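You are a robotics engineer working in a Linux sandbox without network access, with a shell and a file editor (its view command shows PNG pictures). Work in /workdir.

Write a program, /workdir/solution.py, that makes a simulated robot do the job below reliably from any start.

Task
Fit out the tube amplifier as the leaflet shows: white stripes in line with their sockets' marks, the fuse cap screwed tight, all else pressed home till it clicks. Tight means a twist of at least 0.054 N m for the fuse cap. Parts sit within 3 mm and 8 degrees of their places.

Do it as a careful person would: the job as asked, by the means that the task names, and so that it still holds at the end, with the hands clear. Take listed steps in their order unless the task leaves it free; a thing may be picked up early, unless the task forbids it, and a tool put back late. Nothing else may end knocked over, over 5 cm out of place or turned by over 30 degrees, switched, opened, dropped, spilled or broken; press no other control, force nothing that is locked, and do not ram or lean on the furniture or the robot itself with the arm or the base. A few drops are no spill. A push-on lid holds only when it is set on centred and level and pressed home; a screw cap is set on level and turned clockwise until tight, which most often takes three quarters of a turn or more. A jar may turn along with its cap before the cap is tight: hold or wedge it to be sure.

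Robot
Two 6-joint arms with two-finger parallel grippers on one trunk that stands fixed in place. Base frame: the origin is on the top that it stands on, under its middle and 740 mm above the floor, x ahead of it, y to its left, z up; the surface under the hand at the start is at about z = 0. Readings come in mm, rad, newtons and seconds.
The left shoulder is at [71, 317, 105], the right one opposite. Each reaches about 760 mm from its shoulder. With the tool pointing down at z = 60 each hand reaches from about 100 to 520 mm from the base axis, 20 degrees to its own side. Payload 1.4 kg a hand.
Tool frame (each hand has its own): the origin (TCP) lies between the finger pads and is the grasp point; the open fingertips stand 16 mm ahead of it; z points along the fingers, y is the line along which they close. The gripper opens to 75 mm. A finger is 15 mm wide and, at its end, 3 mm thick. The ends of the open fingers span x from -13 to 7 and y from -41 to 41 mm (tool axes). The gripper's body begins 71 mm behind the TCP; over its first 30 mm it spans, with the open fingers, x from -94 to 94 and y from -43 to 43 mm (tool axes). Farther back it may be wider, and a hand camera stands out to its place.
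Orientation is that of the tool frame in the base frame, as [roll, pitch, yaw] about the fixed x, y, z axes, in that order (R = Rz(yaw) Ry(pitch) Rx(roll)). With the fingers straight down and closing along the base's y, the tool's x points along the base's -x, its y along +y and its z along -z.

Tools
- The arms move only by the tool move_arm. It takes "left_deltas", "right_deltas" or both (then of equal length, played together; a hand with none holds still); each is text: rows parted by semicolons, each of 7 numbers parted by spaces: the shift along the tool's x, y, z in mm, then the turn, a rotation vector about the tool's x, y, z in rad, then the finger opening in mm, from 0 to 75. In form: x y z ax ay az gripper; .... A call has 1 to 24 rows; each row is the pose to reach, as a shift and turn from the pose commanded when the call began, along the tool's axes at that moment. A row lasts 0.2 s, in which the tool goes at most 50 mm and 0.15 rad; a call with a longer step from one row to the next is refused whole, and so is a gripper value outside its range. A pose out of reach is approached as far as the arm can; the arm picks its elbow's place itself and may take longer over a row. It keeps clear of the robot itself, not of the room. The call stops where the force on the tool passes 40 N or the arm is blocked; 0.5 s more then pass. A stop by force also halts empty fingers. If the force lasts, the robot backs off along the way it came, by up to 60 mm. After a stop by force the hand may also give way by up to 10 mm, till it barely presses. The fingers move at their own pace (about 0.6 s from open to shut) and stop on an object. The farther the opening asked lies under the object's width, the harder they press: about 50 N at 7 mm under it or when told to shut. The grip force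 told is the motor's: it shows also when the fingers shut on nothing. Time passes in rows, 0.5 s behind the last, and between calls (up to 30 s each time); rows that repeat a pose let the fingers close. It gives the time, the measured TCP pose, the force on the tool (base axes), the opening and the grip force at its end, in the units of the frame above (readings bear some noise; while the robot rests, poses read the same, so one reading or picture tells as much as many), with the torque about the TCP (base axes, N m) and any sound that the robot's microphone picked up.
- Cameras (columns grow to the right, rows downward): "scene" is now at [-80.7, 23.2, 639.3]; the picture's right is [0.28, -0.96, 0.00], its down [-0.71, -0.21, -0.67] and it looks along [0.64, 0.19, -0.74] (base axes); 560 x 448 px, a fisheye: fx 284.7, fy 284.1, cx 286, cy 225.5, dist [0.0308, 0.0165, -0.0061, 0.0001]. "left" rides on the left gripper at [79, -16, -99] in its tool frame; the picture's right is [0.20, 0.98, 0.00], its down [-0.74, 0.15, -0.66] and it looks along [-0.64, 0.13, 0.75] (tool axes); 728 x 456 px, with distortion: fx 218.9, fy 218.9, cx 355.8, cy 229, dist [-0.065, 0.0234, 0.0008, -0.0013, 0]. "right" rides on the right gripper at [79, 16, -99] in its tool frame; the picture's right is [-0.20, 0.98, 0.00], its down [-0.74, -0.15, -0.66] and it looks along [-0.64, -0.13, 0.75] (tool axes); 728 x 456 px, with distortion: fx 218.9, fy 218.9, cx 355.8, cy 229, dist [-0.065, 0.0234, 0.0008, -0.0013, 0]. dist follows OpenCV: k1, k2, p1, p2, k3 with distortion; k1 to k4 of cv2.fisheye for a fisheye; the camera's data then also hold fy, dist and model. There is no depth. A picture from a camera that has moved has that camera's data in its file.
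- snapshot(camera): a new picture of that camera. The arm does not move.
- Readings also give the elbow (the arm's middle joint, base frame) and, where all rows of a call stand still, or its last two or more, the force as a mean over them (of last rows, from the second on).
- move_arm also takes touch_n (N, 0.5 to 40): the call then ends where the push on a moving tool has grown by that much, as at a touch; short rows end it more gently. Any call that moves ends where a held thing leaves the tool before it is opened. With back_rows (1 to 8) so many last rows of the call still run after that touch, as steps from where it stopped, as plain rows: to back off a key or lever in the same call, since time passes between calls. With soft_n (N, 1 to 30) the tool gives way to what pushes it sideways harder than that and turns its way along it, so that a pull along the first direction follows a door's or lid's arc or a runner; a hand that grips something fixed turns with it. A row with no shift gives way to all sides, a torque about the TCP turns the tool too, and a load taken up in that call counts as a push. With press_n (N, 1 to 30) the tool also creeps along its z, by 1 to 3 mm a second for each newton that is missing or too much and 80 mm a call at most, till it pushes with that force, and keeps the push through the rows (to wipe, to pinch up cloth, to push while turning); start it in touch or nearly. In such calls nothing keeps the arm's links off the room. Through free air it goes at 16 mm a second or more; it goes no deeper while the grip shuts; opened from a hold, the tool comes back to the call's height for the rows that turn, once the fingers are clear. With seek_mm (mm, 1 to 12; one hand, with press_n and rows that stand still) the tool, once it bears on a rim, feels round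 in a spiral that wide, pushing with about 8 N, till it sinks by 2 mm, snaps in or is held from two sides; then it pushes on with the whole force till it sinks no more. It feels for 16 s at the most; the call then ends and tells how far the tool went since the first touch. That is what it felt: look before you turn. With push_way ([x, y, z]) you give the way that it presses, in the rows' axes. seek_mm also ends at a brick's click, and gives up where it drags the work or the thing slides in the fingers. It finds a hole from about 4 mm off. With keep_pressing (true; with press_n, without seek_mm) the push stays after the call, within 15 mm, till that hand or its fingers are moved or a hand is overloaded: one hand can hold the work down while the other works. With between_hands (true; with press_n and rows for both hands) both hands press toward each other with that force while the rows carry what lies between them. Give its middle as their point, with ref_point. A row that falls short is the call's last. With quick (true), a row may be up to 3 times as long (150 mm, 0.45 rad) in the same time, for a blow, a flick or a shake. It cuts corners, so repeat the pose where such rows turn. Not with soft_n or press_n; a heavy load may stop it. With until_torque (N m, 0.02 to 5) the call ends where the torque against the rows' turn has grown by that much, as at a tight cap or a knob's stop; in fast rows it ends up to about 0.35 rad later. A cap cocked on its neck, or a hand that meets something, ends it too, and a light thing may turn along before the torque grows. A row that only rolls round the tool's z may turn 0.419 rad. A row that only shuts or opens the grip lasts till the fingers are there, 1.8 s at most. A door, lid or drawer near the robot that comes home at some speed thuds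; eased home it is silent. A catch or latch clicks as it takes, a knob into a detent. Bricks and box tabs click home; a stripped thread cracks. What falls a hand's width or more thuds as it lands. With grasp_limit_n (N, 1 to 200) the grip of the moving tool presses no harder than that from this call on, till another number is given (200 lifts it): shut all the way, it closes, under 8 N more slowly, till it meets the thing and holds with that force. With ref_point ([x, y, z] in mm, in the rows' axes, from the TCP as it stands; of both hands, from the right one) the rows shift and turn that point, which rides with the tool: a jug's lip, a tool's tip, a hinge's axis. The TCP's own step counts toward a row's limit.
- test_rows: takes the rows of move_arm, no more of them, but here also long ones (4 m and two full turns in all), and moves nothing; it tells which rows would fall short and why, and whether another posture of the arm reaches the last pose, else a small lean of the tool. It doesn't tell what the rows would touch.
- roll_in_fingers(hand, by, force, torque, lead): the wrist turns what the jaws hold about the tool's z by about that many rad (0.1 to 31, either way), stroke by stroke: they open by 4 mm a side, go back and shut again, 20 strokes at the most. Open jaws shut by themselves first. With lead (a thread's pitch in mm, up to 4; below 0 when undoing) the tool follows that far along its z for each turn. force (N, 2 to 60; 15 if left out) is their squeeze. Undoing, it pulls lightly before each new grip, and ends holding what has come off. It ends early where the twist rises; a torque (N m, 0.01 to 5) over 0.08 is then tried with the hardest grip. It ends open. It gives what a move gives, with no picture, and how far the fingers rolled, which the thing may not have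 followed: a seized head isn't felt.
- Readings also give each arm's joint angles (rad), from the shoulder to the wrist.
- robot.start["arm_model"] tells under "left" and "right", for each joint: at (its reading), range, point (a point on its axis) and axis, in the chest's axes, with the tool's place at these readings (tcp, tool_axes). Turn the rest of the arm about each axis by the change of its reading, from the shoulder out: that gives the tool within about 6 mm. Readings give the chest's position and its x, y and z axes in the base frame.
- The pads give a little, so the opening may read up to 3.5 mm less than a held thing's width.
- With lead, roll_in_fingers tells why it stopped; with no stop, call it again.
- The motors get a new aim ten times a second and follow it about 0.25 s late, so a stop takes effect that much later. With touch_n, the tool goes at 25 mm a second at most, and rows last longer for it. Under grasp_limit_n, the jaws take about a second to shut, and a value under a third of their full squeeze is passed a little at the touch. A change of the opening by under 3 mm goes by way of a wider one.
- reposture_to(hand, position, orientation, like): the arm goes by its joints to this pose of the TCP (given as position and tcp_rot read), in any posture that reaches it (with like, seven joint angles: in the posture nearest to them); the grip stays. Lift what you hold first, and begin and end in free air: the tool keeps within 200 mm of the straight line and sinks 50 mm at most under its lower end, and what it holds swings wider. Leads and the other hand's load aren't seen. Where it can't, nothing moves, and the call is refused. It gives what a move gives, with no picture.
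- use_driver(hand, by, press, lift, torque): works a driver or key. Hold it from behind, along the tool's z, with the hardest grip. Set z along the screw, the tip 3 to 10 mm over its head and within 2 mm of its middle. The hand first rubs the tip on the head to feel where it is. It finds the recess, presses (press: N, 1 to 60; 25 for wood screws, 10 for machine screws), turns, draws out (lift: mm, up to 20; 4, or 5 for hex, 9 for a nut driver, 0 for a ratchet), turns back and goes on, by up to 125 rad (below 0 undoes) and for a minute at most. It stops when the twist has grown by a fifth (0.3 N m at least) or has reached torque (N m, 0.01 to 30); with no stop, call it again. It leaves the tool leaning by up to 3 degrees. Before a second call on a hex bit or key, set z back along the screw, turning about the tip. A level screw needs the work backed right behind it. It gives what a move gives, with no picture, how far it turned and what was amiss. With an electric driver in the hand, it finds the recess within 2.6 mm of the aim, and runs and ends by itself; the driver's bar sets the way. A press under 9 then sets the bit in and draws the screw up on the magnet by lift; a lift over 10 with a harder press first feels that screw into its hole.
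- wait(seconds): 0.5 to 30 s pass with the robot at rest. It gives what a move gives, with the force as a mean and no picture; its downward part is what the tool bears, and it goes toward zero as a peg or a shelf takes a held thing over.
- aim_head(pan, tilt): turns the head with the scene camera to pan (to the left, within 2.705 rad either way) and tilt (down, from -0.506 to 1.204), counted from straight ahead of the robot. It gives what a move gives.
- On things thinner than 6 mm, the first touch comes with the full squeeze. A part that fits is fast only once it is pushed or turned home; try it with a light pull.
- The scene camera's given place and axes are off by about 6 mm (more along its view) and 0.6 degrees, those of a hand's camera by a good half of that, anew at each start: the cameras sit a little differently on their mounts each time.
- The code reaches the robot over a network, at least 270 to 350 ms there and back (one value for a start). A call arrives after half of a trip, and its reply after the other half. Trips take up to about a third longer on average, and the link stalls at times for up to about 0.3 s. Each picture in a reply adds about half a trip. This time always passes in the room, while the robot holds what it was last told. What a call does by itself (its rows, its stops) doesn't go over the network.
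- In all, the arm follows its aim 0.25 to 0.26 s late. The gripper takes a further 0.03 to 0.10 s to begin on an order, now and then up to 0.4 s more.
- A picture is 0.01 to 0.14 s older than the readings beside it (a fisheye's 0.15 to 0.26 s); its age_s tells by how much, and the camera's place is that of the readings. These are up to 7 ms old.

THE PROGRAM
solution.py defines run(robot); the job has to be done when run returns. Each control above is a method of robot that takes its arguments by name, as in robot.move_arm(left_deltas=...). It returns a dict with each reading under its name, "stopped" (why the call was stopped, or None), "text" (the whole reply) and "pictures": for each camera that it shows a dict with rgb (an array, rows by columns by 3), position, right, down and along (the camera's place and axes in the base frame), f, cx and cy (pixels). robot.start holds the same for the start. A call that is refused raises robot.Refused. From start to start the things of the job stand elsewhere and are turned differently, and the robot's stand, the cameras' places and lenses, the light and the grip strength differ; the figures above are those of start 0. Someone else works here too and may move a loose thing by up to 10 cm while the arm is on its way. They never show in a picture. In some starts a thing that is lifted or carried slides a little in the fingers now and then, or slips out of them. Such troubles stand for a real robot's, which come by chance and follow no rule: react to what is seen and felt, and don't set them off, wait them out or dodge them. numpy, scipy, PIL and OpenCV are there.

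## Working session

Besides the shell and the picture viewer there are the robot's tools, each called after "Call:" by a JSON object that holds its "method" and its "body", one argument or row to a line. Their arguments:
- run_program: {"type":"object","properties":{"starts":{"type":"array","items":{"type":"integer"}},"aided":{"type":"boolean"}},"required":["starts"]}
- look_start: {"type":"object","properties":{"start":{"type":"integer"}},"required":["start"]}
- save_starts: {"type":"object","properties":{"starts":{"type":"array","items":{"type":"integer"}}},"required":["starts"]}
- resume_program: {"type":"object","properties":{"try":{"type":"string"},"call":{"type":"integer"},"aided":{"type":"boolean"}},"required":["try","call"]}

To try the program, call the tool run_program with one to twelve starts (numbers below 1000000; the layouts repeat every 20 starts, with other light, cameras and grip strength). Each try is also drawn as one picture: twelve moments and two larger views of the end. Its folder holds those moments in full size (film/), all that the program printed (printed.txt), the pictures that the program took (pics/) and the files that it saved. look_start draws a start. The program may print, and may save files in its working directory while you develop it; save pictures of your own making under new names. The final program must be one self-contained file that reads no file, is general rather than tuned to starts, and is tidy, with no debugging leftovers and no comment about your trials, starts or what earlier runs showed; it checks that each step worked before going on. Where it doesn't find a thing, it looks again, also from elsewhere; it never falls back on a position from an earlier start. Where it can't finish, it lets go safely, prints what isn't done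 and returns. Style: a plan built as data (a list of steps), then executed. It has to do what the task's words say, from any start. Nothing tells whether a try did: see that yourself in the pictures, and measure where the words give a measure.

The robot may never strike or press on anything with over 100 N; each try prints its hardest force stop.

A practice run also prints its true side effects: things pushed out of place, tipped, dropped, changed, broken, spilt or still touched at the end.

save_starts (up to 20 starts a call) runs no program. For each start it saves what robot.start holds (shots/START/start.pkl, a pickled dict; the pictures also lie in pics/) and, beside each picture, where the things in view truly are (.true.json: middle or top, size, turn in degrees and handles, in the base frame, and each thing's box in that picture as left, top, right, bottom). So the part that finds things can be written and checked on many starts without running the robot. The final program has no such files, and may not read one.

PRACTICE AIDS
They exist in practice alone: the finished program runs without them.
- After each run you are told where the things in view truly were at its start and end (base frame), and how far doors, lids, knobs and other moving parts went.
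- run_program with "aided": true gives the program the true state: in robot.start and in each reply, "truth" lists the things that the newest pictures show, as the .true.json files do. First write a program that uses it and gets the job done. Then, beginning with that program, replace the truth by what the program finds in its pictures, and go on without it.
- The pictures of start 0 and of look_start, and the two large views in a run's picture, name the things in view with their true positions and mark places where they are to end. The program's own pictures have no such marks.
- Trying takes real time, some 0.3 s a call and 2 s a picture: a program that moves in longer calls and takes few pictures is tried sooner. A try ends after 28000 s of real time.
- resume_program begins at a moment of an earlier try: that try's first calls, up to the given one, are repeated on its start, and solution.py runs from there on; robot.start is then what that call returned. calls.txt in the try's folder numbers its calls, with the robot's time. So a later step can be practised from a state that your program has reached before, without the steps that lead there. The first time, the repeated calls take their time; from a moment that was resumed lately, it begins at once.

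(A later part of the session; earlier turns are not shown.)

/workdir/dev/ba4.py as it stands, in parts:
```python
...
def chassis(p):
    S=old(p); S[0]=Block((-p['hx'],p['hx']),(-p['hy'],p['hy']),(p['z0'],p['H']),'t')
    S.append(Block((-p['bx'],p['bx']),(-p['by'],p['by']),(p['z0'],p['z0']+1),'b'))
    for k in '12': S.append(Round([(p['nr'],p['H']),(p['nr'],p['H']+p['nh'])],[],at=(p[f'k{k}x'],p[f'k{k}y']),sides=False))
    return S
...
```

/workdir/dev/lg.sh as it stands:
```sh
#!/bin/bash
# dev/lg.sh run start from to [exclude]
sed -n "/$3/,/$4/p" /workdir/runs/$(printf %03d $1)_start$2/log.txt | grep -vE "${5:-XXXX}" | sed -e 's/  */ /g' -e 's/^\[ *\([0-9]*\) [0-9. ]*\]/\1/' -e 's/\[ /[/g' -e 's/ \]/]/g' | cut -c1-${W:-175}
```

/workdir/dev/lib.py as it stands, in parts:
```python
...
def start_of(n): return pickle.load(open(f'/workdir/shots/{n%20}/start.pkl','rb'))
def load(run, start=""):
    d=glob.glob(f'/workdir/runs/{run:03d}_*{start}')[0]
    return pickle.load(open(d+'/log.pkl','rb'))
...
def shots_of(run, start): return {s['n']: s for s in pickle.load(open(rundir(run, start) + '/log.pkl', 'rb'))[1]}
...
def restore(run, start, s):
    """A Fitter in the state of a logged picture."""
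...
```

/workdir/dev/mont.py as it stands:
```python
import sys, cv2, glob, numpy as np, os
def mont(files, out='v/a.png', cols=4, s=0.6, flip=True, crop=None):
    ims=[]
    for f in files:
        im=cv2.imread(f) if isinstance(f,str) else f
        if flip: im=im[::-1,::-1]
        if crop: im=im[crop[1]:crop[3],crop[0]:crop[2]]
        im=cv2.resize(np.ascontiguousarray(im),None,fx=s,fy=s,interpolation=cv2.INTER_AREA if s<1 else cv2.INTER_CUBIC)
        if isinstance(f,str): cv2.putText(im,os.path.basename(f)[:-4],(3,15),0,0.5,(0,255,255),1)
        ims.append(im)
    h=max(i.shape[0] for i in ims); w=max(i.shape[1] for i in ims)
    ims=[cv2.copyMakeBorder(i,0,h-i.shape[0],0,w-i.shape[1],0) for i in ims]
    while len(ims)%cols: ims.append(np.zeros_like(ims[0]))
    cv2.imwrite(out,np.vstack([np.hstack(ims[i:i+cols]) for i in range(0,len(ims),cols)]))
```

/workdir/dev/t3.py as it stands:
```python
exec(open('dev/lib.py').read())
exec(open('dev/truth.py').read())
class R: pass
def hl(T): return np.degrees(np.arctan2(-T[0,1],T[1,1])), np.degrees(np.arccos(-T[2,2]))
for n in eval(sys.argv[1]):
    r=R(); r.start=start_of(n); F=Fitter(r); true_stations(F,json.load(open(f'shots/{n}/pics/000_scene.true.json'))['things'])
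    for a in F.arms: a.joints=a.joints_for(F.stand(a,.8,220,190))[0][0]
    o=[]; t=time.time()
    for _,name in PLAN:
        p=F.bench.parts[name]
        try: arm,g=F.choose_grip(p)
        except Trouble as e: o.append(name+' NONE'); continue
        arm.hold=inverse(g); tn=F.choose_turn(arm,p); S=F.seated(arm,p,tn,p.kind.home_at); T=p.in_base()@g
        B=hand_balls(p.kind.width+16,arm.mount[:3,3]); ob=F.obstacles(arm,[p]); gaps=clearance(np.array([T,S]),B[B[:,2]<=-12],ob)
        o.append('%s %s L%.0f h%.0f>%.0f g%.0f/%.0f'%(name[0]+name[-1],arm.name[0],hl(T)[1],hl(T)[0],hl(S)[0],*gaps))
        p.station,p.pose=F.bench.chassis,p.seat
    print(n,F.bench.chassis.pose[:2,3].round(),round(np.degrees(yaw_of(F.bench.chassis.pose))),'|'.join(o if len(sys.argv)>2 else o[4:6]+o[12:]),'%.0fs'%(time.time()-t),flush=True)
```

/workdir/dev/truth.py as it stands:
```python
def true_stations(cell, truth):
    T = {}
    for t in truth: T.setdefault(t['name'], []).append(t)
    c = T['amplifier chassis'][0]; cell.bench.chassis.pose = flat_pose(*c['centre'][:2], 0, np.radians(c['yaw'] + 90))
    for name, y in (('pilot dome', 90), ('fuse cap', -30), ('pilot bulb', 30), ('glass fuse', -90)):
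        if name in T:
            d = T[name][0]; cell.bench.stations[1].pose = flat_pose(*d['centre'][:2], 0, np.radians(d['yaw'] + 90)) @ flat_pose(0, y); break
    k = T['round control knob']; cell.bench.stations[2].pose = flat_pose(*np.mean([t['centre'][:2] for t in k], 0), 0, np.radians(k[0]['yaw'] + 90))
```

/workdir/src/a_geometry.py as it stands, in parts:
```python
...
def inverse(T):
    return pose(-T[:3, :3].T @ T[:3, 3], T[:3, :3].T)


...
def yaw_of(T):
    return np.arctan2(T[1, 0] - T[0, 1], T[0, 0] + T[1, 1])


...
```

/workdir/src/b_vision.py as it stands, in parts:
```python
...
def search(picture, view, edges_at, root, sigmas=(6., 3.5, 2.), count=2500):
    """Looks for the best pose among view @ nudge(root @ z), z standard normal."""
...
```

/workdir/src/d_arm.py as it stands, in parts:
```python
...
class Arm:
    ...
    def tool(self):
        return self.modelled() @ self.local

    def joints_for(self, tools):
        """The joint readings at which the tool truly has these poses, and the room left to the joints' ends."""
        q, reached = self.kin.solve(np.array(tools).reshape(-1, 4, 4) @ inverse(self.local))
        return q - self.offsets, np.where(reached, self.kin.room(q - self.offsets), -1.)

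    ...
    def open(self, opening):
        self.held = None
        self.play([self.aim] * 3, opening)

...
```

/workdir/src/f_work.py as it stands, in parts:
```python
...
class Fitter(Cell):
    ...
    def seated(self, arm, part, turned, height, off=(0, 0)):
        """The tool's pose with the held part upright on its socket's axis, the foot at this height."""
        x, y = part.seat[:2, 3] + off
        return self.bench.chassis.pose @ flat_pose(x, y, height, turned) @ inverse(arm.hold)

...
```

```bash
cd /workdir && python3 - <<'E'
exec(open('/workdir/dev/lib.py').read())
s=start_of(5)
for h in ('left','right'):
    m=s['arm_model'][h]; print(h); 
    for k in m: print(k, np.array(m[k]))
E
ls start0/pics; export OMP_NUM_THREADS=1; python3 dev/t3.py "range(0,20)"
```

```text
left
at [-1.07  0.37  0.    1.48  1.27  1.58 -1.07]
range [[-2.58  3.02]
 [-1.54  2.06]
 [ 0.    0.  ]
 [ 0.03  3.05]
 [-1.54  1.54]
 [ 0.03  3.11]
 [-2.06  2.06]]
point [[ 60.  300.  -40.9]
 [ 69.6 317.5   0. ]
 [ 69.6 317.5   0. ]
 [116.  402.  245.8]
 [237.3 622.9 236.1]
 [257.  658.8 162.9]
 [238.1 625.  126.8]]
axis [[ 0.    0.   -1.  ]
 [-0.88  0.48  0.  ]
 [ 0.    0.    0.  ]
 [-0.88  0.48  0.  ]
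 [-0.88  0.48  0.  ]
 [ 0.48  0.88  0.02]
 [-0.   -0.02  1.  ]]
slides [False False False False False False False]
tcp [194.3 628.   -4.2]
tool_axes [[-1.    0.01 -0.  ]
 [ 0.01  1.    0.02]
 [ 0.    0.02 -1.  ]]
right
at [0.01 0.46 0.   1.28 1.43 1.57 0.01]
range [[-2.58  3.02]
 [-1.54  2.06]
 [ 0.    0.  ]
 [ 0.03  3.05]
 [-1.54  1.54]
 [ 0.03  3.11]
 [-2.06  2.06]]
point [[  60.  -300.   -40.9]
 [  80.  -299.8    0. ]
 [  80.  -299.8    0. ]
 [ 198.4 -299.   236. ]
 [ 450.1 -297.3  252.2]
 [ 486.8 -297.1  176.8]
 [ 446.1 -297.1  143. ]]
axis [[ 0.    0.    1.  ]
 [-0.01  1.    0.  ]
 [ 0.    0.    0.  ]
 [-0.01  1.    0.  ]
 [-0.01  1.    0.  ]
 [-1.   -0.01  0.04]
 [-0.04  0.01 -1.  ]]
slides [False False False False False False False]
tcp [ 397.3 -296.5   13.7]
tool_axes [[-1.   -0.    0.04]
 [-0.    1.    0.01]
 [-0.04  0.01 -1.  ]]
000_left.json
000_left.png
000_right.json
000_right.png
000_scene.json
000_scene.png
0 [326. 152.] 0 k1 l L20 h-48>-40 g15/18|k2 r L5 h82>60 g17/18|rr l L30 h-23>-50 g12/18|cr l L45 h-58>-0 g13/12|o1 r L15 h82>30 g15/46|o2 r L20 h17>50 g71/11 8s
1 [300. 167.] -6 k1 l L15 h-89>-36 g17/19|k2 r L5 h91>64 g17/20|rr l L25 h-14>-56 g11/20|cr l L45 h-49>-6 g13/12|o1 r L10 h91>24 g13/43|o2 r L20 h26>44 g71/11 7s
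2 [315. 152.] 10 k1 l L15 h-89>-40 g17/26|k2 r L5 h91>60 g17/17|rr l L25 h-14>-40 g11/20|cr l L45 h-49>10 g13/12|o1 r L15 h91>40 g15/46|o2 r L20 h26>60 g71/11 7s
3 [374. 175.] 13 k1 l L20 h-79>-27 g15/18|k2 r L25 h11>53 g13/27|rr l L30 h-14>-37 g12/18|cr l L45 h-49>13 g13/12|o1 r L20 h91>43 g19/48|o2 l L50 h-64>-27 g55/14 7s
4 [374. 175.] -16 k1 l L20 h-85>-26 g15/19|k2 r L25 h15>64 g13/24|rr l L25 h-20>-66 g11/20|cr l L45 h-55>-16 g13/12|o1 r L20 h95>24 g12/47|o2 l L55 h-60>-46 g43/12 8s
5 [361. 188.] -1 k1 l L20 h-83>-31 g15/16|k2 r L25 h7>59 g13/26|rr l L30 h-18>-51 g12/18|cr l L45 h-53>-1 g13/12|o1 r L20 h97>39 g12/47|o2 l L50 h-68>-41 g54/14 8s
6 [353. 154.] -6 k1 r L15 h6>64 g13/23|k2 r L5 h-94>64 g16/20|rr l L40 h-29>-66 g15/11|cr l L50 h-54>-6 g17/12|o1 r L15 h86>24 g15/46|o2 r L25 h31>54 g70/11 8s
7 [331. 179.] 4 k1 l L20 h-84>-36 g15/18|k2 r L25 h6>64 g13/26|rr l L30 h-19>-46 g12/18|cr l L45 h-54>4 g13/12|o1 r L15 h86>34 g15/46|o2 l L50 h-69>-36 g55/14 7s
8 [309. 158.] -2 k1 l L10 h-96>-42 g17/24|k2 r L5 h84>68 g17/20|rr l L20 h-21>-52 g10/22|cr l L45 h-56>-2 g13/12|o1 r L10 h84>28 g13/43|o2 r L20 h19>48 g71/11 7s
9 [309. 174.] -17 k1 l L15 h-96>-37 g17/18|k2 r L10 h74>63 g14/27|rr l L20 h-21>-67 g10/22|cr l L45 h-56>-17 g13/12|o1 r L15 h84>13 g15/46|o2 r L25 h29>43 g70/11 7s
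10 [275. 168.] -15 k1 l L20 h-79>-45 g15/16|k2 r L25 h1>75 g17/24|rr l L30 h-14>-65 g12/18|cr l L45 h-49>-15 g13/12|o1 r L10 h91>15 g13/43|o2 r L20 h26>35 g71/11 7s
11 [289. 183.] -5 k1 l L15 h-85>-35 g17/19|k2 r L5 h95>65 g17/20|rr l L20 h-10>-55 g10/22|cr l L45 h-45>-5 g13/12|o1 r L15 h95>25 g15/46|o2 r L20 h30>45 g71/11 7s
12 [327. 175.] 9 k1 r L15 h14>69 g13/18|k2 r L25 h4>59 g17/28|rr l L35 h-11>-41 g13/16|cr l L45 h-46>9 g13/12|o1 r L15 h94>39 g15/46|o2 l L50 h-61>-31 g55/14 7s
13 [344. 152.] 2 k1 r L15 h8>62 g13/18|k2 r L5 h-92>62 g16/18|rr l L40 h-27>-58 g15/11|cr l L45 h-52>2 g13/12|o1 r L15 h88>32 g15/46|o2 r L20 h23>52 g71/11 7s
14 [349. 157.] -16 k1 l L20 h-88>-36 g15/17|k2 r L10 h72>64 g14/27|rr l L30 h-23>-66 g12/18|cr l L45 h-58>-16 g13/12|o1 r L15 h82>14 g15/46|o2 r L25 h27>44 g70/11 7s
15 [321. 179.] -3 k1 l L20 h-78>-33 g15/16|k2 r L25 h2>67 g17/24|rr l L30 h-13>-53 g12/18|cr l L45 h-48>-3 g13/12|o1 r L15 h92>27 g15/46|o2 l L50 h-63>-43 g56/14 7s
16 [348. 158.] -17 k1 l L20 h-77>-37 g15/17|k2 r L25 h13>63 g13/24|rr l L25 h-12>-67 g11/20|cr l L45 h-47>-17 g13/12|o1 r L15 h93>13 g15/46|o2 r L25 h38>43 g70/11 7s
17 [301. 163.] -24 k1 l L20 h-81>-34 g15/19|k2 r L5 h89>66 g17/28|rr l L30 h-16>-74 g12/18|cr l L45 h-51>-24 g13/12|o1 r L15 h89>6 g15/46|o2 r L20 h24>26 g71/11 8s
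18 [324. 183.] -20 k1 l L15 h-98>-30 g17/19|k2 r L10 h72>70 g14/27|rr l L20 h-23>-70 g10/22|cr l L45 h-58>-20 g13/12|o1 r L20 h92>20 g12/47|o2 r L25 h27>40 g70/11 8s
19 [367. 157.] 14 k1 r L15 h10>64 g13/16|k2 r L25 h10>54 g13/27|rr l L30 h-15>-36 g12/18|cr l L45 h-50>14 g13/12|o1 r L20 h90>44 g19/48|o2 l L45 h-75>-36 g59/16 8s
```

```bash
cd /workdir && export OMP_NUM_THREADS=1 && python3 - <<'E'
exec(open('/workdir/dev/lib.py').read())
for st,ns in ((26,(211,215)),(27,None)):
    S=shots_of(18,st)
    if ns is None: ns=[n for n,s in S.items() if s['held']=='knob 1'][:3]
    for n in ns:
        F,arm,pic=restore(18,st,S[n]); p=arm.held
        tn=yaw_of(inverse(F.bench.chassis.pose)@arm.tool@arm.hold)
        for z in (49,65,77):
            q,room=arm.joints_for(F.seated(arm,p,tn,z)); print(st,n,arm.name,z,q[0],room,'offsets',np.degrees(arm.offsets))
E
W=200 dev/lg.sh 18 27 "TAKE knob 1" "TAKE knob 2" "fit_part" | head -40
```

```text
26 211 right 49 [ 1.08  0.93  0.68  1.26  1.56 -0.15] [0.27] offsets [-0.17  0.85 -0.96 -0.16 -0.02  5.67]
26 211 right 65 [ 1.08  0.97  0.52  1.37  1.56 -0.15] [0.16] offsets [-0.17  0.85 -0.96 -0.16 -0.02  5.67]
26 211 right 77 [ 1.08  1.08  0.26  1.53  1.56 -0.15] [-0.03] offsets [-0.17  0.85 -0.96 -0.16 -0.02  5.67]
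26 215 right 49 [ 1.08  1.    0.54  1.36  1.56 -0.16] [0.18] offsets [-0.17  0.85 -0.96 -0.16 -0.02  5.67]
26 215 right 65 [ 1.08  1.11  0.24  1.54  1.56 -0.16] [-1.] offsets [-0.17  0.85 -0.96 -0.16 -0.02  5.67]
26 215 right 77 [ 1.08  1.17  0.09  1.63  1.56 -0.16] [-1.] offsets [-0.17  0.85 -0.96 -0.16 -0.02  5.67]
27 203 right 49 [1.11 1.02 0.48 1.48 1.75 0.94] [0.06] offsets [ 1.63  0.48 -0.31 -1.48  1.92 -4.06]
27 203 right 65 [1.11 1.06 0.34 1.57 1.75 0.94] [-1.] offsets [ 1.63  0.48 -0.31 -1.48  1.92 -4.06]
27 203 right 77 [1.11 1.09 0.25 1.64 1.75 0.94] [-1.] offsets [ 1.63  0.48 -0.31 -1.48  1.92 -4.06]
27 208 right 49 [1.1  0.94 0.64 1.3  1.54 0.09] [0.23] offsets [ 1.68  0.64 -0.42 -1.45  2.01 -4.15]
27 208 right 65 [1.1  1.   0.46 1.42 1.54 0.09] [0.11] offsets [ 1.68  0.64 -0.42 -1.45  2.01 -4.15]
27 208 right 77 [1.1  1.05 0.31 1.52 1.54 0.09] [-1.] offsets [ 1.68  0.64 -0.42 -1.45  2.01 -4.15]
27 212 right 49 [1.11 0.93 0.66 1.29 1.54 0.1 ] [0.25] offsets [ 1.68  0.64 -0.42 -1.45  2.01 -4.15]
27 212 right 65 [1.11 0.98 0.51 1.4  1.54 0.1 ] [0.14] offsets [ 1.68  0.64 -0.42 -1.45  2.01 -4.15]
27 212 right 77 [1.11 1.08 0.25 1.55 1.54 0.1 ] [-0.04] offsets [ 1.68  0.64 -0.42 -1.45  2.01 -4.15]
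191 TAKE knob 1
191 travel left [213. 458. 190.] heading 46 lean 8
193 travel right [249. -204. 56.] heading 6 lean 15
195 sight right right tray fresh support 0.71 n 858 [-1.8 0.18 -0.57 0.13 -0.7 -0.02]
196 approach miss [-1. -0.57 -2.24] sag [-1.37 0.59 -6.17 5.36 -2.59 -2.16]
197 sight right right tray support 0.64 n 710 [-0.11 0.47 -0.45 -0.11 -0.06 -0.1]
198 approach miss [0.47 -0.05 -0.66] sag [1.52 -2.9 -5.03 5.83 0.18 -2.77]
199 shut: width 25.7 force 26.3
200 sight right right tray support 0.66 n 706 [-0.66 -0.59 0.11 0.14 -0.1 0.1]
201 INSERT knob 1
201 travel right [273. 154. 98.] heading 14 lean 19
203 sight right chassis fresh support 0.81 n 831 [1.59 -3.06 4.12 0.69 0.21 -0.56]
203 hold step [-0.34 0.04 0.02 -0.13 0.7 -0.] foot [0.78 -0.89 26.2] | truth round control knob minus mine [-0.1 0.62 -0.33] tilt 3/3.9 yaw 0/1
203 TROUBLE in approach : a place is out of the right hand's reach
203 TROUBLE in insert : a place is out of the right hand's reach
203 RECOVER knob 1 a place is out of the right hand's reach
206 TAKE knob 1
206 INSERT knob 1
206 travel right [273. 156. 98.] heading 64 lean 19
208 sight right chassis fresh support 0.82 n 799 [1.76 0.21 1.77 0.48 0.16 -0.45]
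208 hold step [0.04 -0.03 -0.09 0.13 -0.39 -0.] foot [1.42 -1.27 25.18] | truth round control knob minus mine [-0.66 0.71 -0.32] tilt 1/2.8 yaw 50/50
211 approach miss [0.39 -0.61 -1.46] sag [0.17 12.7 -8.75 6.85 -1.82 1.75]
212 sight right chassis support 0.82 n 762 [-0.39 -0.9 0.18 -0.02 -0.01 0.2]
212 hold step [0.09 -0.01 -0.2 -0.09 0.24 0.] foot [1.4 -0.63 14.58] | truth round control knob minus mine [-0.94 0.71 0.27] tilt 2/0.2 yaw 49/50
214 approach miss [0.17 -0.25 -0.02] sag [0.38 3.75 1.17 0.17 -3.34 1.7]
215 sight right chassis support 0.82 n 765 [0.09 -0.07 0.13 -0.04 0.01 -0.]
215 hold step [0.01 0.04 0.11 0.06 -0.29 0.] foot [0.11 -0.32 16.24] | truth round control knob minus mine [-0.64 0.54 -0.39] tilt 2/0.3 yaw 50/50
216 rows 5 foot [0.18 0.11 8.42 -0.07 0.19 50.08] F [1.0, 1.6, 0.7] Tz -0.04 w 25.7
217 rows 5 foot [0.04 0.06 2.02 -0.16 0.34 50.08] F [1.2, 1.5, 1.0] Tz -0.01 w 25.7
218 rows 5 foot [-0.19 0.35 1.26 0.14 0.04 50.11] F [-0.1, -0.5, 0.1] Tz -0.01 w 25.7
219 <move_arm> None | heard: snap
219 rows 14 foot [-0.66 0.02 -0.2 -0.08 -0.03 50.05] F [0.7, 2.8, 3.0] Tz 0.0 w 25.7
219 SINK knob 1 True
219 LEAVE knob 1
223 sight right chassis support 0.82 n 815 [0.04 -0.03 0.25 0.08 -0.14 -0.04]
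223 TAKE knob 2
```

```bash
cd /workdir && cat > dev/stats.py <<'E'
import sys, glob, re, collections
import numpy as np
np.set_printoptions(precision=2,suppress=True,linewidth=200)
dirs=[d for r in sys.argv[1].split(',') for d in sorted(glob.glob('/workdir/runs/%03d_start*'%int(r)))]
what=sys.argv[2]
out=collections.defaultdict(list)
for d in dirs:
    L=open(d+'/log.txt').read().split('\n'); tag=d.split('/')[-1].replace('_start','_').lstrip('0'); phase=None
    for i,l in enumerate(L):
        m=re.search(r'\] (TAKE|INSERT|LEAVE|RECOVER) (.*)',l)
        if m: phase,name=m.groups(); k=0
        if what=='leave' and phase=='LEAVE' and 'fit_part' in l:
            m=re.search(r'support (\S+) n (\d+) \[(.*)\]',l); out[name.rstrip(' 123')].append('%s/%s/%.1f'%(m[1][1:],m[2],float(m[3].split()[2])))
        if what=='take' and phase=='TAKE' and 'fit_part' in l:
            m=re.search(r'support (\S+) n (\d+) \[(.*)\]',l); out[name.rstrip(' 123')].append('%s/%s'%(m[1][1:],m[2]))
        if what=='hold' and 'truth' in l and 'hold step' in l:
            m=re.search(r'minus mine \[(.*)\] tilt (\S+)/(\S+) yaw (\S+)/(\S+)',l); v=np.array(m[1].split(),float)
            out[name.rstrip(' 123')].append(np.r_[v,float(m[2])-float(m[3]),(float(m[4])-float(m[5])+180)%360-180])
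            if np.abs(v).max()>2.2 or abs(float(m[2])-float(m[3]))>3: print(tag,name,l[:12],l[l.index('|'):])
        if what=='sink' and 'SINK' in l and 'cap' not in l: out[name.rstrip(' 123')].append((tag if 'False' in l else '+'))
        if what=='trouble' and ('RECOVER' in l or 'FIND' in l or 'FAILED' in l or 'REFUSED' in l or ('<' in l and 'snap' not in l) or 'END' in l): print(tag,l[:200])
for k,v in out.items():
    if what=='hold': v=np.array(v); print(k,len(v),'mean',v.mean(0),'sd',v.std(0),'max',np.abs(v).max(0))
    else: print(k,' '.join(v))
E
python3 dev/stats.py 17,18 leave; python3 dev/stats.py 17,18 hold;  python3 dev/stats.py 17,18 sink
```

```text
bulb .67/55/0.5 .69/55/0.8 .43/55/1.1 .61/55/0.5 .55/55/0.7 .59/55/0.9 .63/55/0.6 .67/55/0.3 .69/55/0.4
fuse .73/51/-0.3 .74/52/-0.2 .71/51/0.1 .81/51/0.3 .74/52/-0.1 .76/52/-0.2 .65/52/0.3 .71/51/0.5
dome .72/139/0.4 .73/141/0.2 .72/139/0.1 .74/140/0.5 .80/141/0.2 .71/141/0.1 .80/141/-0.1
fuse cap .82/149/0.4 .72/149/-0.3 .80/149/-0.1 .79/149/-0.5 .76/149/0.3 .75/149/0.2 .81/149/0.1
knob .84/209/-0.5 .78/210/-0.4 .75/210/0.7 .83/209/-0.7 .83/209/0.3 .82/209/-0.7 .87/209/0.2 .77/209/-0.4 .85/209/0.4 .81/210/-0.4
small tube .61/166/0.7 .58/165/0.3 .62/174/-0.2 .58/166/-0.3 .58/174/0.1 .59/174/0.2 .61/165/-0.1 .62/174/-0.1 .65/174/0.2 .62/166/0.1 .55/174/0.0 .60/173/0.0
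shield .68/294/-0.1 .61/293/-2.6 .63/293/-0.2 .70/293/0.3 .53/294/-0.1 .59/293/1.1 .66/293/0.0 .70/293/0.6 .61/293/-0.1 .59/292/-0.5 .63/294/-0.2 .67/292/-0.1
rectifier .69/370/2.1 .65/400/1.6 .69/407/2.0 .64/408/1.9
capacitor .66/359/2.3 .64/358/1.6 .67/358/2.1 .71/358/2.5
output tube .63/457/1.9 .53/459/1.3 .59/456/1.6 .60/457/1.6 .63/457/1.3 .62/456/1.8 .64/457/1.3 .63/480/1.2
17_0 bulb [  24   53.7 | truth pilot bulb minus mine [-2.33  0.73 -0.49] tilt 2/0.8 yaw -68/-60
17_0 bulb [  27   59.7 | truth pilot bulb minus mine [-0.12  0.22  7.28] tilt 1/0.2 yaw -68/-60
17_0 bulb [  29   63.2 | truth pilot bulb minus mine [ 4.33 -0.78 18.36] tilt 1/14.0 yaw -68/-60
17_0 bulb [  37   83.0 | truth pilot bulb minus mine [16.39 -5.71 18.61] tilt 12/5.2 yaw -68/-61
17_13 bulb [  21   44.2 | truth pilot bulb minus mine [-2.22  0.04 -0.72] tilt 0/0.5 yaw -60/-60
17_13 bulb [  71  162.5 | truth pilot bulb minus mine [-2.57  1.03  0.34] tilt 0/0.8 yaw -61/-60
17_13 bulb [  73  165.8 | truth pilot bulb minus mine [-2.56  0.61  0.16] tilt 1/0.1 yaw -61/-60
17_13 bulb [  85  195.9 | truth pilot bulb minus mine [-2.71  0.59  0.17] tilt 1/0.3 yaw -60/-59
17_13 bulb [  91  207.6 | truth pilot bulb minus mine [-2.67  0.53 -0.27] tilt 1/0.2 yaw -61/-60
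17_13 dome [ 151  328.3 | truth pilot dome minus mine [ 2.14 -2.35 -5.48] tilt 0/4.2 yaw -40/-40
17_13 dome [ 155  337.2 | truth pilot dome minus mine [ 1.27 -1.21 -5.55] tilt 4/0.7 yaw -40/-40
17_13 dome [ 157  340.4 | truth pilot dome minus mine [ 1.78 -1.38 -4.8 ] tilt 5/0.2 yaw -40/-40
17_13 dome [ 161  349.4 | truth pilot dome minus mine [ 1.69 -0.83 -5.23] tilt 4/0.7 yaw -40/-40
17_13 fuse cap [ 183  393.0 | truth fuse cap minus mine [-1.89  0.83 -0.44] tilt 0/3.2 yaw 11/18
17_3 bulb [  23   51.5 | truth pilot bulb minus mine [ 0.41 -0.24 -3.09] tilt 1/10.0 yaw -70/-70
17_3 bulb [  25   54.9 | truth pilot bulb minus mine [ 6.16 -2.84  3.78] tilt 10/25.9 yaw -69/-70
17_3 bulb [  28   61.7 | truth pilot bulb minus mine [12.67 -7.55  5.35] tilt 16/10.7 yaw -69/-70
17_9 bulb [  26   60.6 | truth pilot bulb minus mine [-2.38 -0.97  1.43] tilt 0/1.3 yaw -51/-50
17_9 bulb [  30   69.2 | truth pilot bulb minus mine [-2.41 -0.25  1.05] tilt 1/0.2 yaw -51/-50
17_9 bulb [  33   75.1 | truth pilot bulb minus mine [-2.39 -0.68  1.34] tilt 1/0.1 yaw -51/-50
17_9 dome [  87  185.1 | truth pilot dome minus mine [ 8.02 -0.12 -8.19] tilt 1/28.5 yaw -30/-30
17_9 dome [  91  195.3 | truth pilot dome minus mine [ 3.7  -0.24 -8.77] tilt 25/7.1 yaw -27/-30
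18_20 small tube 1 [ 285  593.1 | truth small tube minus mine [-2.35  0.93  0.27] tilt 0/0.4 yaw -50/-50
18_21 fuse [ 113  249.1 | truth glass fuse minus mine [0.85 0.05 1.27] tilt 4/0.3 yaw -73/-70
18_21 fuse [ 116  255.0 | truth glass fuse minus mine [0.26 0.22 1.34] tilt 4/0.2 yaw -73/-70
18_21 fuse [ 131  283.4 | truth glass fuse minus mine [ 0.84 -0.06  1.67] tilt 4/0.4 yaw -73/-70
18_21 fuse [ 134  289.8 | truth glass fuse minus mine [ 0.48 -0.11  1.64] tilt 4/0.1 yaw -73/-70
18_21 fuse [ 145  320.2 | truth glass fuse minus mine [1.55 0.16 1.23] tilt 6/0.7 yaw -74/-70
18_21 fuse [ 149  328.8 | truth glass fuse minus mine [1.3  0.09 1.36] tilt 5/0.2 yaw -74/-70
18_21 fuse [ 160  359.6 | truth glass fuse minus mine [ 0.62 -0.05  1.56] tilt 5/0.3 yaw -74/-70
18_21 fuse [ 164  368.1 | truth glass fuse minus mine [0.6  0.23 1.2 ] tilt 5/0.1 yaw -75/-70
18_21 fuse [ 171  383.1 | truth glass fuse minus mine [1.03 0.26 1.49] tilt 6/0.3 yaw -74/-70
18_21 fuse [ 175  391.7 | truth glass fuse minus mine [ 0.74 -0.16  1.38] tilt 5/0.1 yaw -74/-70
18_21 fuse [ 189  424.2 | truth glass fuse minus mine [ 0.85 -0.04  1.28] tilt 5/0.4 yaw -74/-70
18_21 fuse [ 191  427.5 | truth glass fuse minus mine [ 0.7  -0.36  1.47] tilt 5/0.3 yaw -75/-70
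18_21 fuse [ 193  430.8 | truth glass fuse minus mine [ 0.98 -0.06  1.58] tilt 5/0.3 yaw -74/-70
18_21 fuse [ 204  461.4 | truth glass fuse minus mine [ 0.7  -0.35  1.93] tilt 6/0.8 yaw -75/-70
18_21 fuse [ 208  469.9 | truth glass fuse minus mine [0.78 0.35 2.19] tilt 6/0.2 yaw -75/-70
18_21 fuse [ 215  485.0 | truth glass fuse minus mine [0.89 0.48 1.82] tilt 6/0.6 yaw -75/-70
18_21 fuse [ 220  492.5 | truth glass fuse minus mine [ 1.42 -0.04  1.68] tilt 6/0.5 yaw -75/-70
18_21 fuse [ 223  498.6 | truth glass fuse minus mine [ 1.39 -0.17  1.4 ] tilt 6/0.2 yaw -75/-70
18_21 fuse [ 230  513.6 | truth glass fuse minus mine [0.93 0.52 1.3 ] tilt 6/0.3 yaw -75/-70
18_21 fuse [ 233  519.5 | truth glass fuse minus mine [0.71 0.48 1.81] tilt 6/0.2 yaw -75/-70
18_21 fuse [ 244  550.1 | truth glass fuse minus mine [1.   0.16 2.12] tilt 6/0.4 yaw -75/-70
18_21 fuse [ 246  553.4 | truth glass fuse minus mine [ 1.6  -0.04  1.64] tilt 6/0.2 yaw -75/-70
18_21 fuse [ 250  561.8 | truth glass fuse minus mine [1.14 0.34 1.59] tilt 6/0.2 yaw -75/-70
18_21 fuse [ 257  576.8 | truth glass fuse minus mine [1.48 0.25 1.23] tilt 6/0.5 yaw -75/-70
18_21 fuse [ 259  580.0 | truth glass fuse minus mine [1.59 0.01 1.44] tilt 6/0.1 yaw -75/-70
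18_21 fuse [ 273  612.5 | truth glass fuse minus mine [ 0.63 -0.08  2.15] tilt 6/0.2 yaw -75/-70
18_21 fuse [ 275  615.7 | truth glass fuse minus mine [ 0.86 -0.24  1.72] tilt 5/0.3 yaw -75/-70
18_21 fuse [ 286  646.3 | truth glass fuse minus mine [ 0.81 -0.01  1.42] tilt 5/0.8 yaw -75/-70
18_21 fuse [ 290  654.9 | truth glass fuse minus mine [1.33 0.34 1.24] tilt 5/0.1 yaw -75/-70
18_21 fuse [ 297  669.9 | truth glass fuse minus mine [0.8  0.05 2.06] tilt 5/0.3 yaw -75/-70
18_24 shield 3 [ 382  807.6 | truth tube shield minus mine [-0.12 -0.7   2.25] tilt 1/0.3 yaw 50/50
bulb 98 mean [-0.35  0.1   0.48  0.06  1.26] sd [2.47 1.12 2.84 2.51 2.85] max [16.39  7.55 18.61 15.9   8.  ]
fuse 63 mean [ 0.33  0.05  0.77  2.67 -2.49] sd [0.94 0.28 0.98 2.44 2.29] max [1.93 0.7  2.19 5.9  5.  ]
dome 27 mean [ 0.16 -0.22 -1.85 -0.01 -0.22] sd [1.99 0.65 2.53 6.51 0.96] max [ 8.02  2.35  8.77 27.5   3.  ]
fuse cap 25 mean [-0.79  0.29 -0.15 -0.04 -0.84] sd [0.68 0.4  0.5  1.08 2.27] max [1.89 1.04 1.25 3.2  7.  ]
knob 30 mean [-0.92  0.07 -0.06  0.18 -0.07] sd [0.43 0.51 0.45 0.93 0.44] max [2.09 1.19 1.07 1.8  1.  ]
small tube 27 mean [-1.05  0.32 -0.04 -0.09 -0.04] sd [0.67 0.34 0.38 0.38 0.51] max [2.35 0.93 0.9  0.9  1.  ]
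shield 51 mean [-1.2  -0.01 -0.12  0.31 -0.08] sd [0.42 0.59 0.63 0.96 0.44] max [2.14 1.65 2.25 2.7  1.  ]
rectifier 12 mean [-0.68 -0.56 -0.22  0.14 -2.17] sd [0.27 0.36 0.41 0.43 3.44] max [1.11 1.04 0.94 0.8  7.  ]
capacitor 13 mean [-0.23  0.48  0.33  0.11 -0.08] sd [0.58 0.31 0.4  0.55 0.27] max [1.1  1.13 0.95 0.9  1.  ]
output tube 23 mean [-0.93  0.64  0.38  0.27  1.09] sd [0.44 0.43 0.42 0.85 2.76] max [ 1.88  1.5   1.39  2.4  11.  ]
bulb 17_0 17_13 17_13 17_13 17_13 17_13 + + 18_20 18_20 + + + 18_23 18_23 18_23 18_23 18_23 18_23 18_23 18_23 18_23 18_23 18_23 18_23 18_23 18_23 18_23 18_23 18_23 18_23 + + + +
fuse + + 18_20 + 18_21 18_21 18_21 18_21 18_21 18_21 18_21 18_21 18_21 18_21 18_21 18_21 18_21 18_21 18_21 18_21 18_21 18_21 + + + + +
dome + + + + + + +
knob + + + + + + + + + +
small tube + + + + + + + + + + + +
shield + + + 18_20 + 18_20 + + + 18_22 + + + + +
rectifier + + + +
output tube + + + + + + + +
```

```bash
cd /workdir && python3 - <<'E'
import json
d=json.load(open('shots/0/pics/000_scene.true.json'))
print(d.keys())
for t in d['things']: print({k:v for k,v in t.items() if k not in('box',)})
E
W=200 dev/lg.sh 18 22 "INSERT rectifier" "TAKE capac" | tail -14; W=200 dev/lg.sh 18 22 "INSERT output tube 2" "END" | tail -14
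```

```text
dict_keys(['time_s', 'things'])
{'name': 'amplifier chassis', 'centre': [326.0, 152.0, 54.0], 'size': [280.0, 170.0, 108.0], 'yaw': -90.0, 'tilt': 0, 'foot_top_z': [0.0, 108.0]}
{'name': 'glass fuse', 'centre': [273.0, 583.0, 24.0], 'size': [6.0, 6.0, 32.0], 'yaw': -93.0, 'tilt': 0, 'foot_top_z': [8.0, 40.0]}
{'name': 'pilot bulb', 'centre': [267.0, 463.0, 22.0], 'size': [11.0, 11.0, 28.0], 'yaw': -93.0, 'tilt': 0, 'foot_top_z': [8.0, 36.0]}
{'name': 'fuse cap', 'centre': [270.0, 523.0, 20.0], 'size': [23.0, 23.0, 24.0], 'yaw': -93.0, 'tilt': 0, 'foot_top_z': [8.0, 32.0]}
{'name': 'pilot dome', 'centre': [263.0, 403.0, 27.0], 'size': [23.0, 23.0, 38.0], 'yaw': -93.0, 'tilt': 0, 'foot_top_z': [8.0, 46.0]}
{'name': 'round control knob', 'centre': [274.0, -190.0, 18.0], 'size': [27.0, 27.0, 20.0], 'yaw': -98.0, 'tilt': 0, 'foot_top_z': [8.0, 28.0]}
{'name': 'round control knob', 'centre': [262.0, -269.0, 18.0], 'size': [27.0, 27.0, 20.0], 'yaw': -98.0, 'tilt': 0, 'foot_top_z': [8.0, 28.0]}
{'name': 'small tube', 'centre': [342.0, 559.0, 38.0], 'size': [21.0, 21.0, 55.0], 'yaw': -93.0, 'tilt': 0, 'foot_top_z': [10.0, 65.0]}
{'name': 'small tube', 'centre': [338.0, 489.0, 38.0], 'size': [21.0, 21.0, 55.0], 'yaw': -93.0, 'tilt': 0, 'foot_top_z': [10.0, 65.0]}
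{'name': 'small tube', 'centre': [334.0, 419.0, 38.0], 'size': [21.0, 21.0, 55.0], 'yaw': -93.0, 'tilt': 0, 'foot_top_z': [10.0, 65.0]}
{'name': 'tube shield', 'centre': [412.0, 555.0, 38.0], 'size': [29.0, 29.0, 60.0], 'yaw': -93.0, 'tilt': 0, 'foot_top_z': [8.0, 69.0]}
{'name': 'tube shield', 'centre': [408.0, 485.0, 38.0], 'size': [29.0, 29.0, 60.0], 'yaw': -93.0, 'tilt': 0, 'foot_top_z': [8.0, 69.0]}
{'name': 'tube shield', 'centre': [404.0, 415.0, 38.0], 'size': [29.0, 29.0, 60.0], 'yaw': -93.0, 'tilt': 0, 'foot_top_z': [8.0, 69.0]}
{'name': 'rectifier tube', 'centre': [365.0, -157.0, 54.0], 'size': [32.0, 32.0, 87.0], 'yaw': -63.0, 'tilt': 0, 'foot_top_z': [10.0, 97.0]}
{'name': 'can capacitor', 'centre': [356.0, -217.0, 54.0], 'size': [35.0, 35.0, 87.0], 'yaw': -148.0, 'tilt': 0, 'foot_top_z': [10.0, 97.0]}
{'name': 'output tube', 'centre': [348.0, -271.0, 64.0], 'size': [39.0, 39.0, 108.0], 'yaw': -123.0, 'tilt': 0, 'foot_top_z': [10.0, 118.0]}
420 fit_part rectifier support 0.74 n 296 [-0.56 -0.2 0.59 -0.61 -0.22 0.]
420 stripe 3.7 seen from -41
420 hold step [0.03 0.02 -0.06 0.04 0. 0.] foot [-0.62 0.18 15.54] | truth rectifier tube minus mine [-0.56 -0.99 -0.54] tilt 0/0.1 yaw 0/-0
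421 rows 5 foot [-0.83 0.21 10.33 -0.01 0.16 0.1] F [-0.3, 0.3, 1.4] Tz -0.03 w 27.8
422 rows 5 foot [-0.99 0.53 8.23 0.08 0.23 0.1] F [-0.5, 1.7, 0.5] Tz -0.03 w 27.8
423 rows 5 foot [-1.17 0.4 4.32 0.12 0.27 0.1] F [0.8, 0.3, -0.2] Tz 0.0 w 27.8
424 rows 5 foot [-0.91 0.17 3.22 0.04 0.2 0.1] F [0.5, 0.9, 2.7] Tz 0.02 w 27.8
425 <move_arm> None | heard: snap
425 rows 14 foot [-0.9 0.49 1.63 0.28 -0.09 -0.17] F [1.4, 0.8, 5.4] Tz -0.11 w 27.8
425 SINK rectifier True
425 LEAVE rectifier
429 sight left chassis support 0.70 n 1099 [-0.46 -1.39 0.12 0.01 0.08 0.22]
429 fit_part rectifier support 0.69 n 407 [-0.31 0.4 1.96 0. 0.09 -0.]
429 TAKE capacitor
501 fit_part output tube 2 support 0.59 n 385 [0.34 -0.13 0.96 0.06 -0.4 0.01]
501 stripe -5.8 seen from 43
501 hold step [0.4 0.24 0.08 0.2 -0.3 0.] foot [0.6 0.37 15.04] | truth output tube minus mine [-0.77 0.56 0.46] tilt 0/0.6 yaw 0/-0
502 rows 5 foot [-0.54 -0.1 10.42 0.32 0.28 0.17] F [1.1, 2.1, 0.7] Tz 0.0 w 37.9
503 rows 5 foot [0.05 0.29 9.99 0.45 0.17 0.17] F [1.1, 2.1, 1.1] Tz -0.07 w 37.9
504 rows 14 foot [-1.36 0.37 2.07 0.07 0.7 -0.01] F [0.3, 1.9, 0.8] Tz 0.0 w 37.9
505 <move_arm> None | heard: snap
505 rows 14 foot [-1.02 -0.02 1.03 0.34 0.14 0.58] F [0.2, 0.6, 1.8] Tz 0.03 w 37.9
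505 SINK output tube 2 True
505 LEAVE output tube 2
509 sight right chassis support 0.66 n 1603 [-0.08 -0.5 -0.16 -0.19 0.16 0.09]
509 fit_part output tube 2 support 0.62 n 456 [-0.4 -0.02 1.82 0.34 -0.08 -0.]
509 travel right [213. -458. 190.] heading -46 lean 6
511 END cpu 32
```

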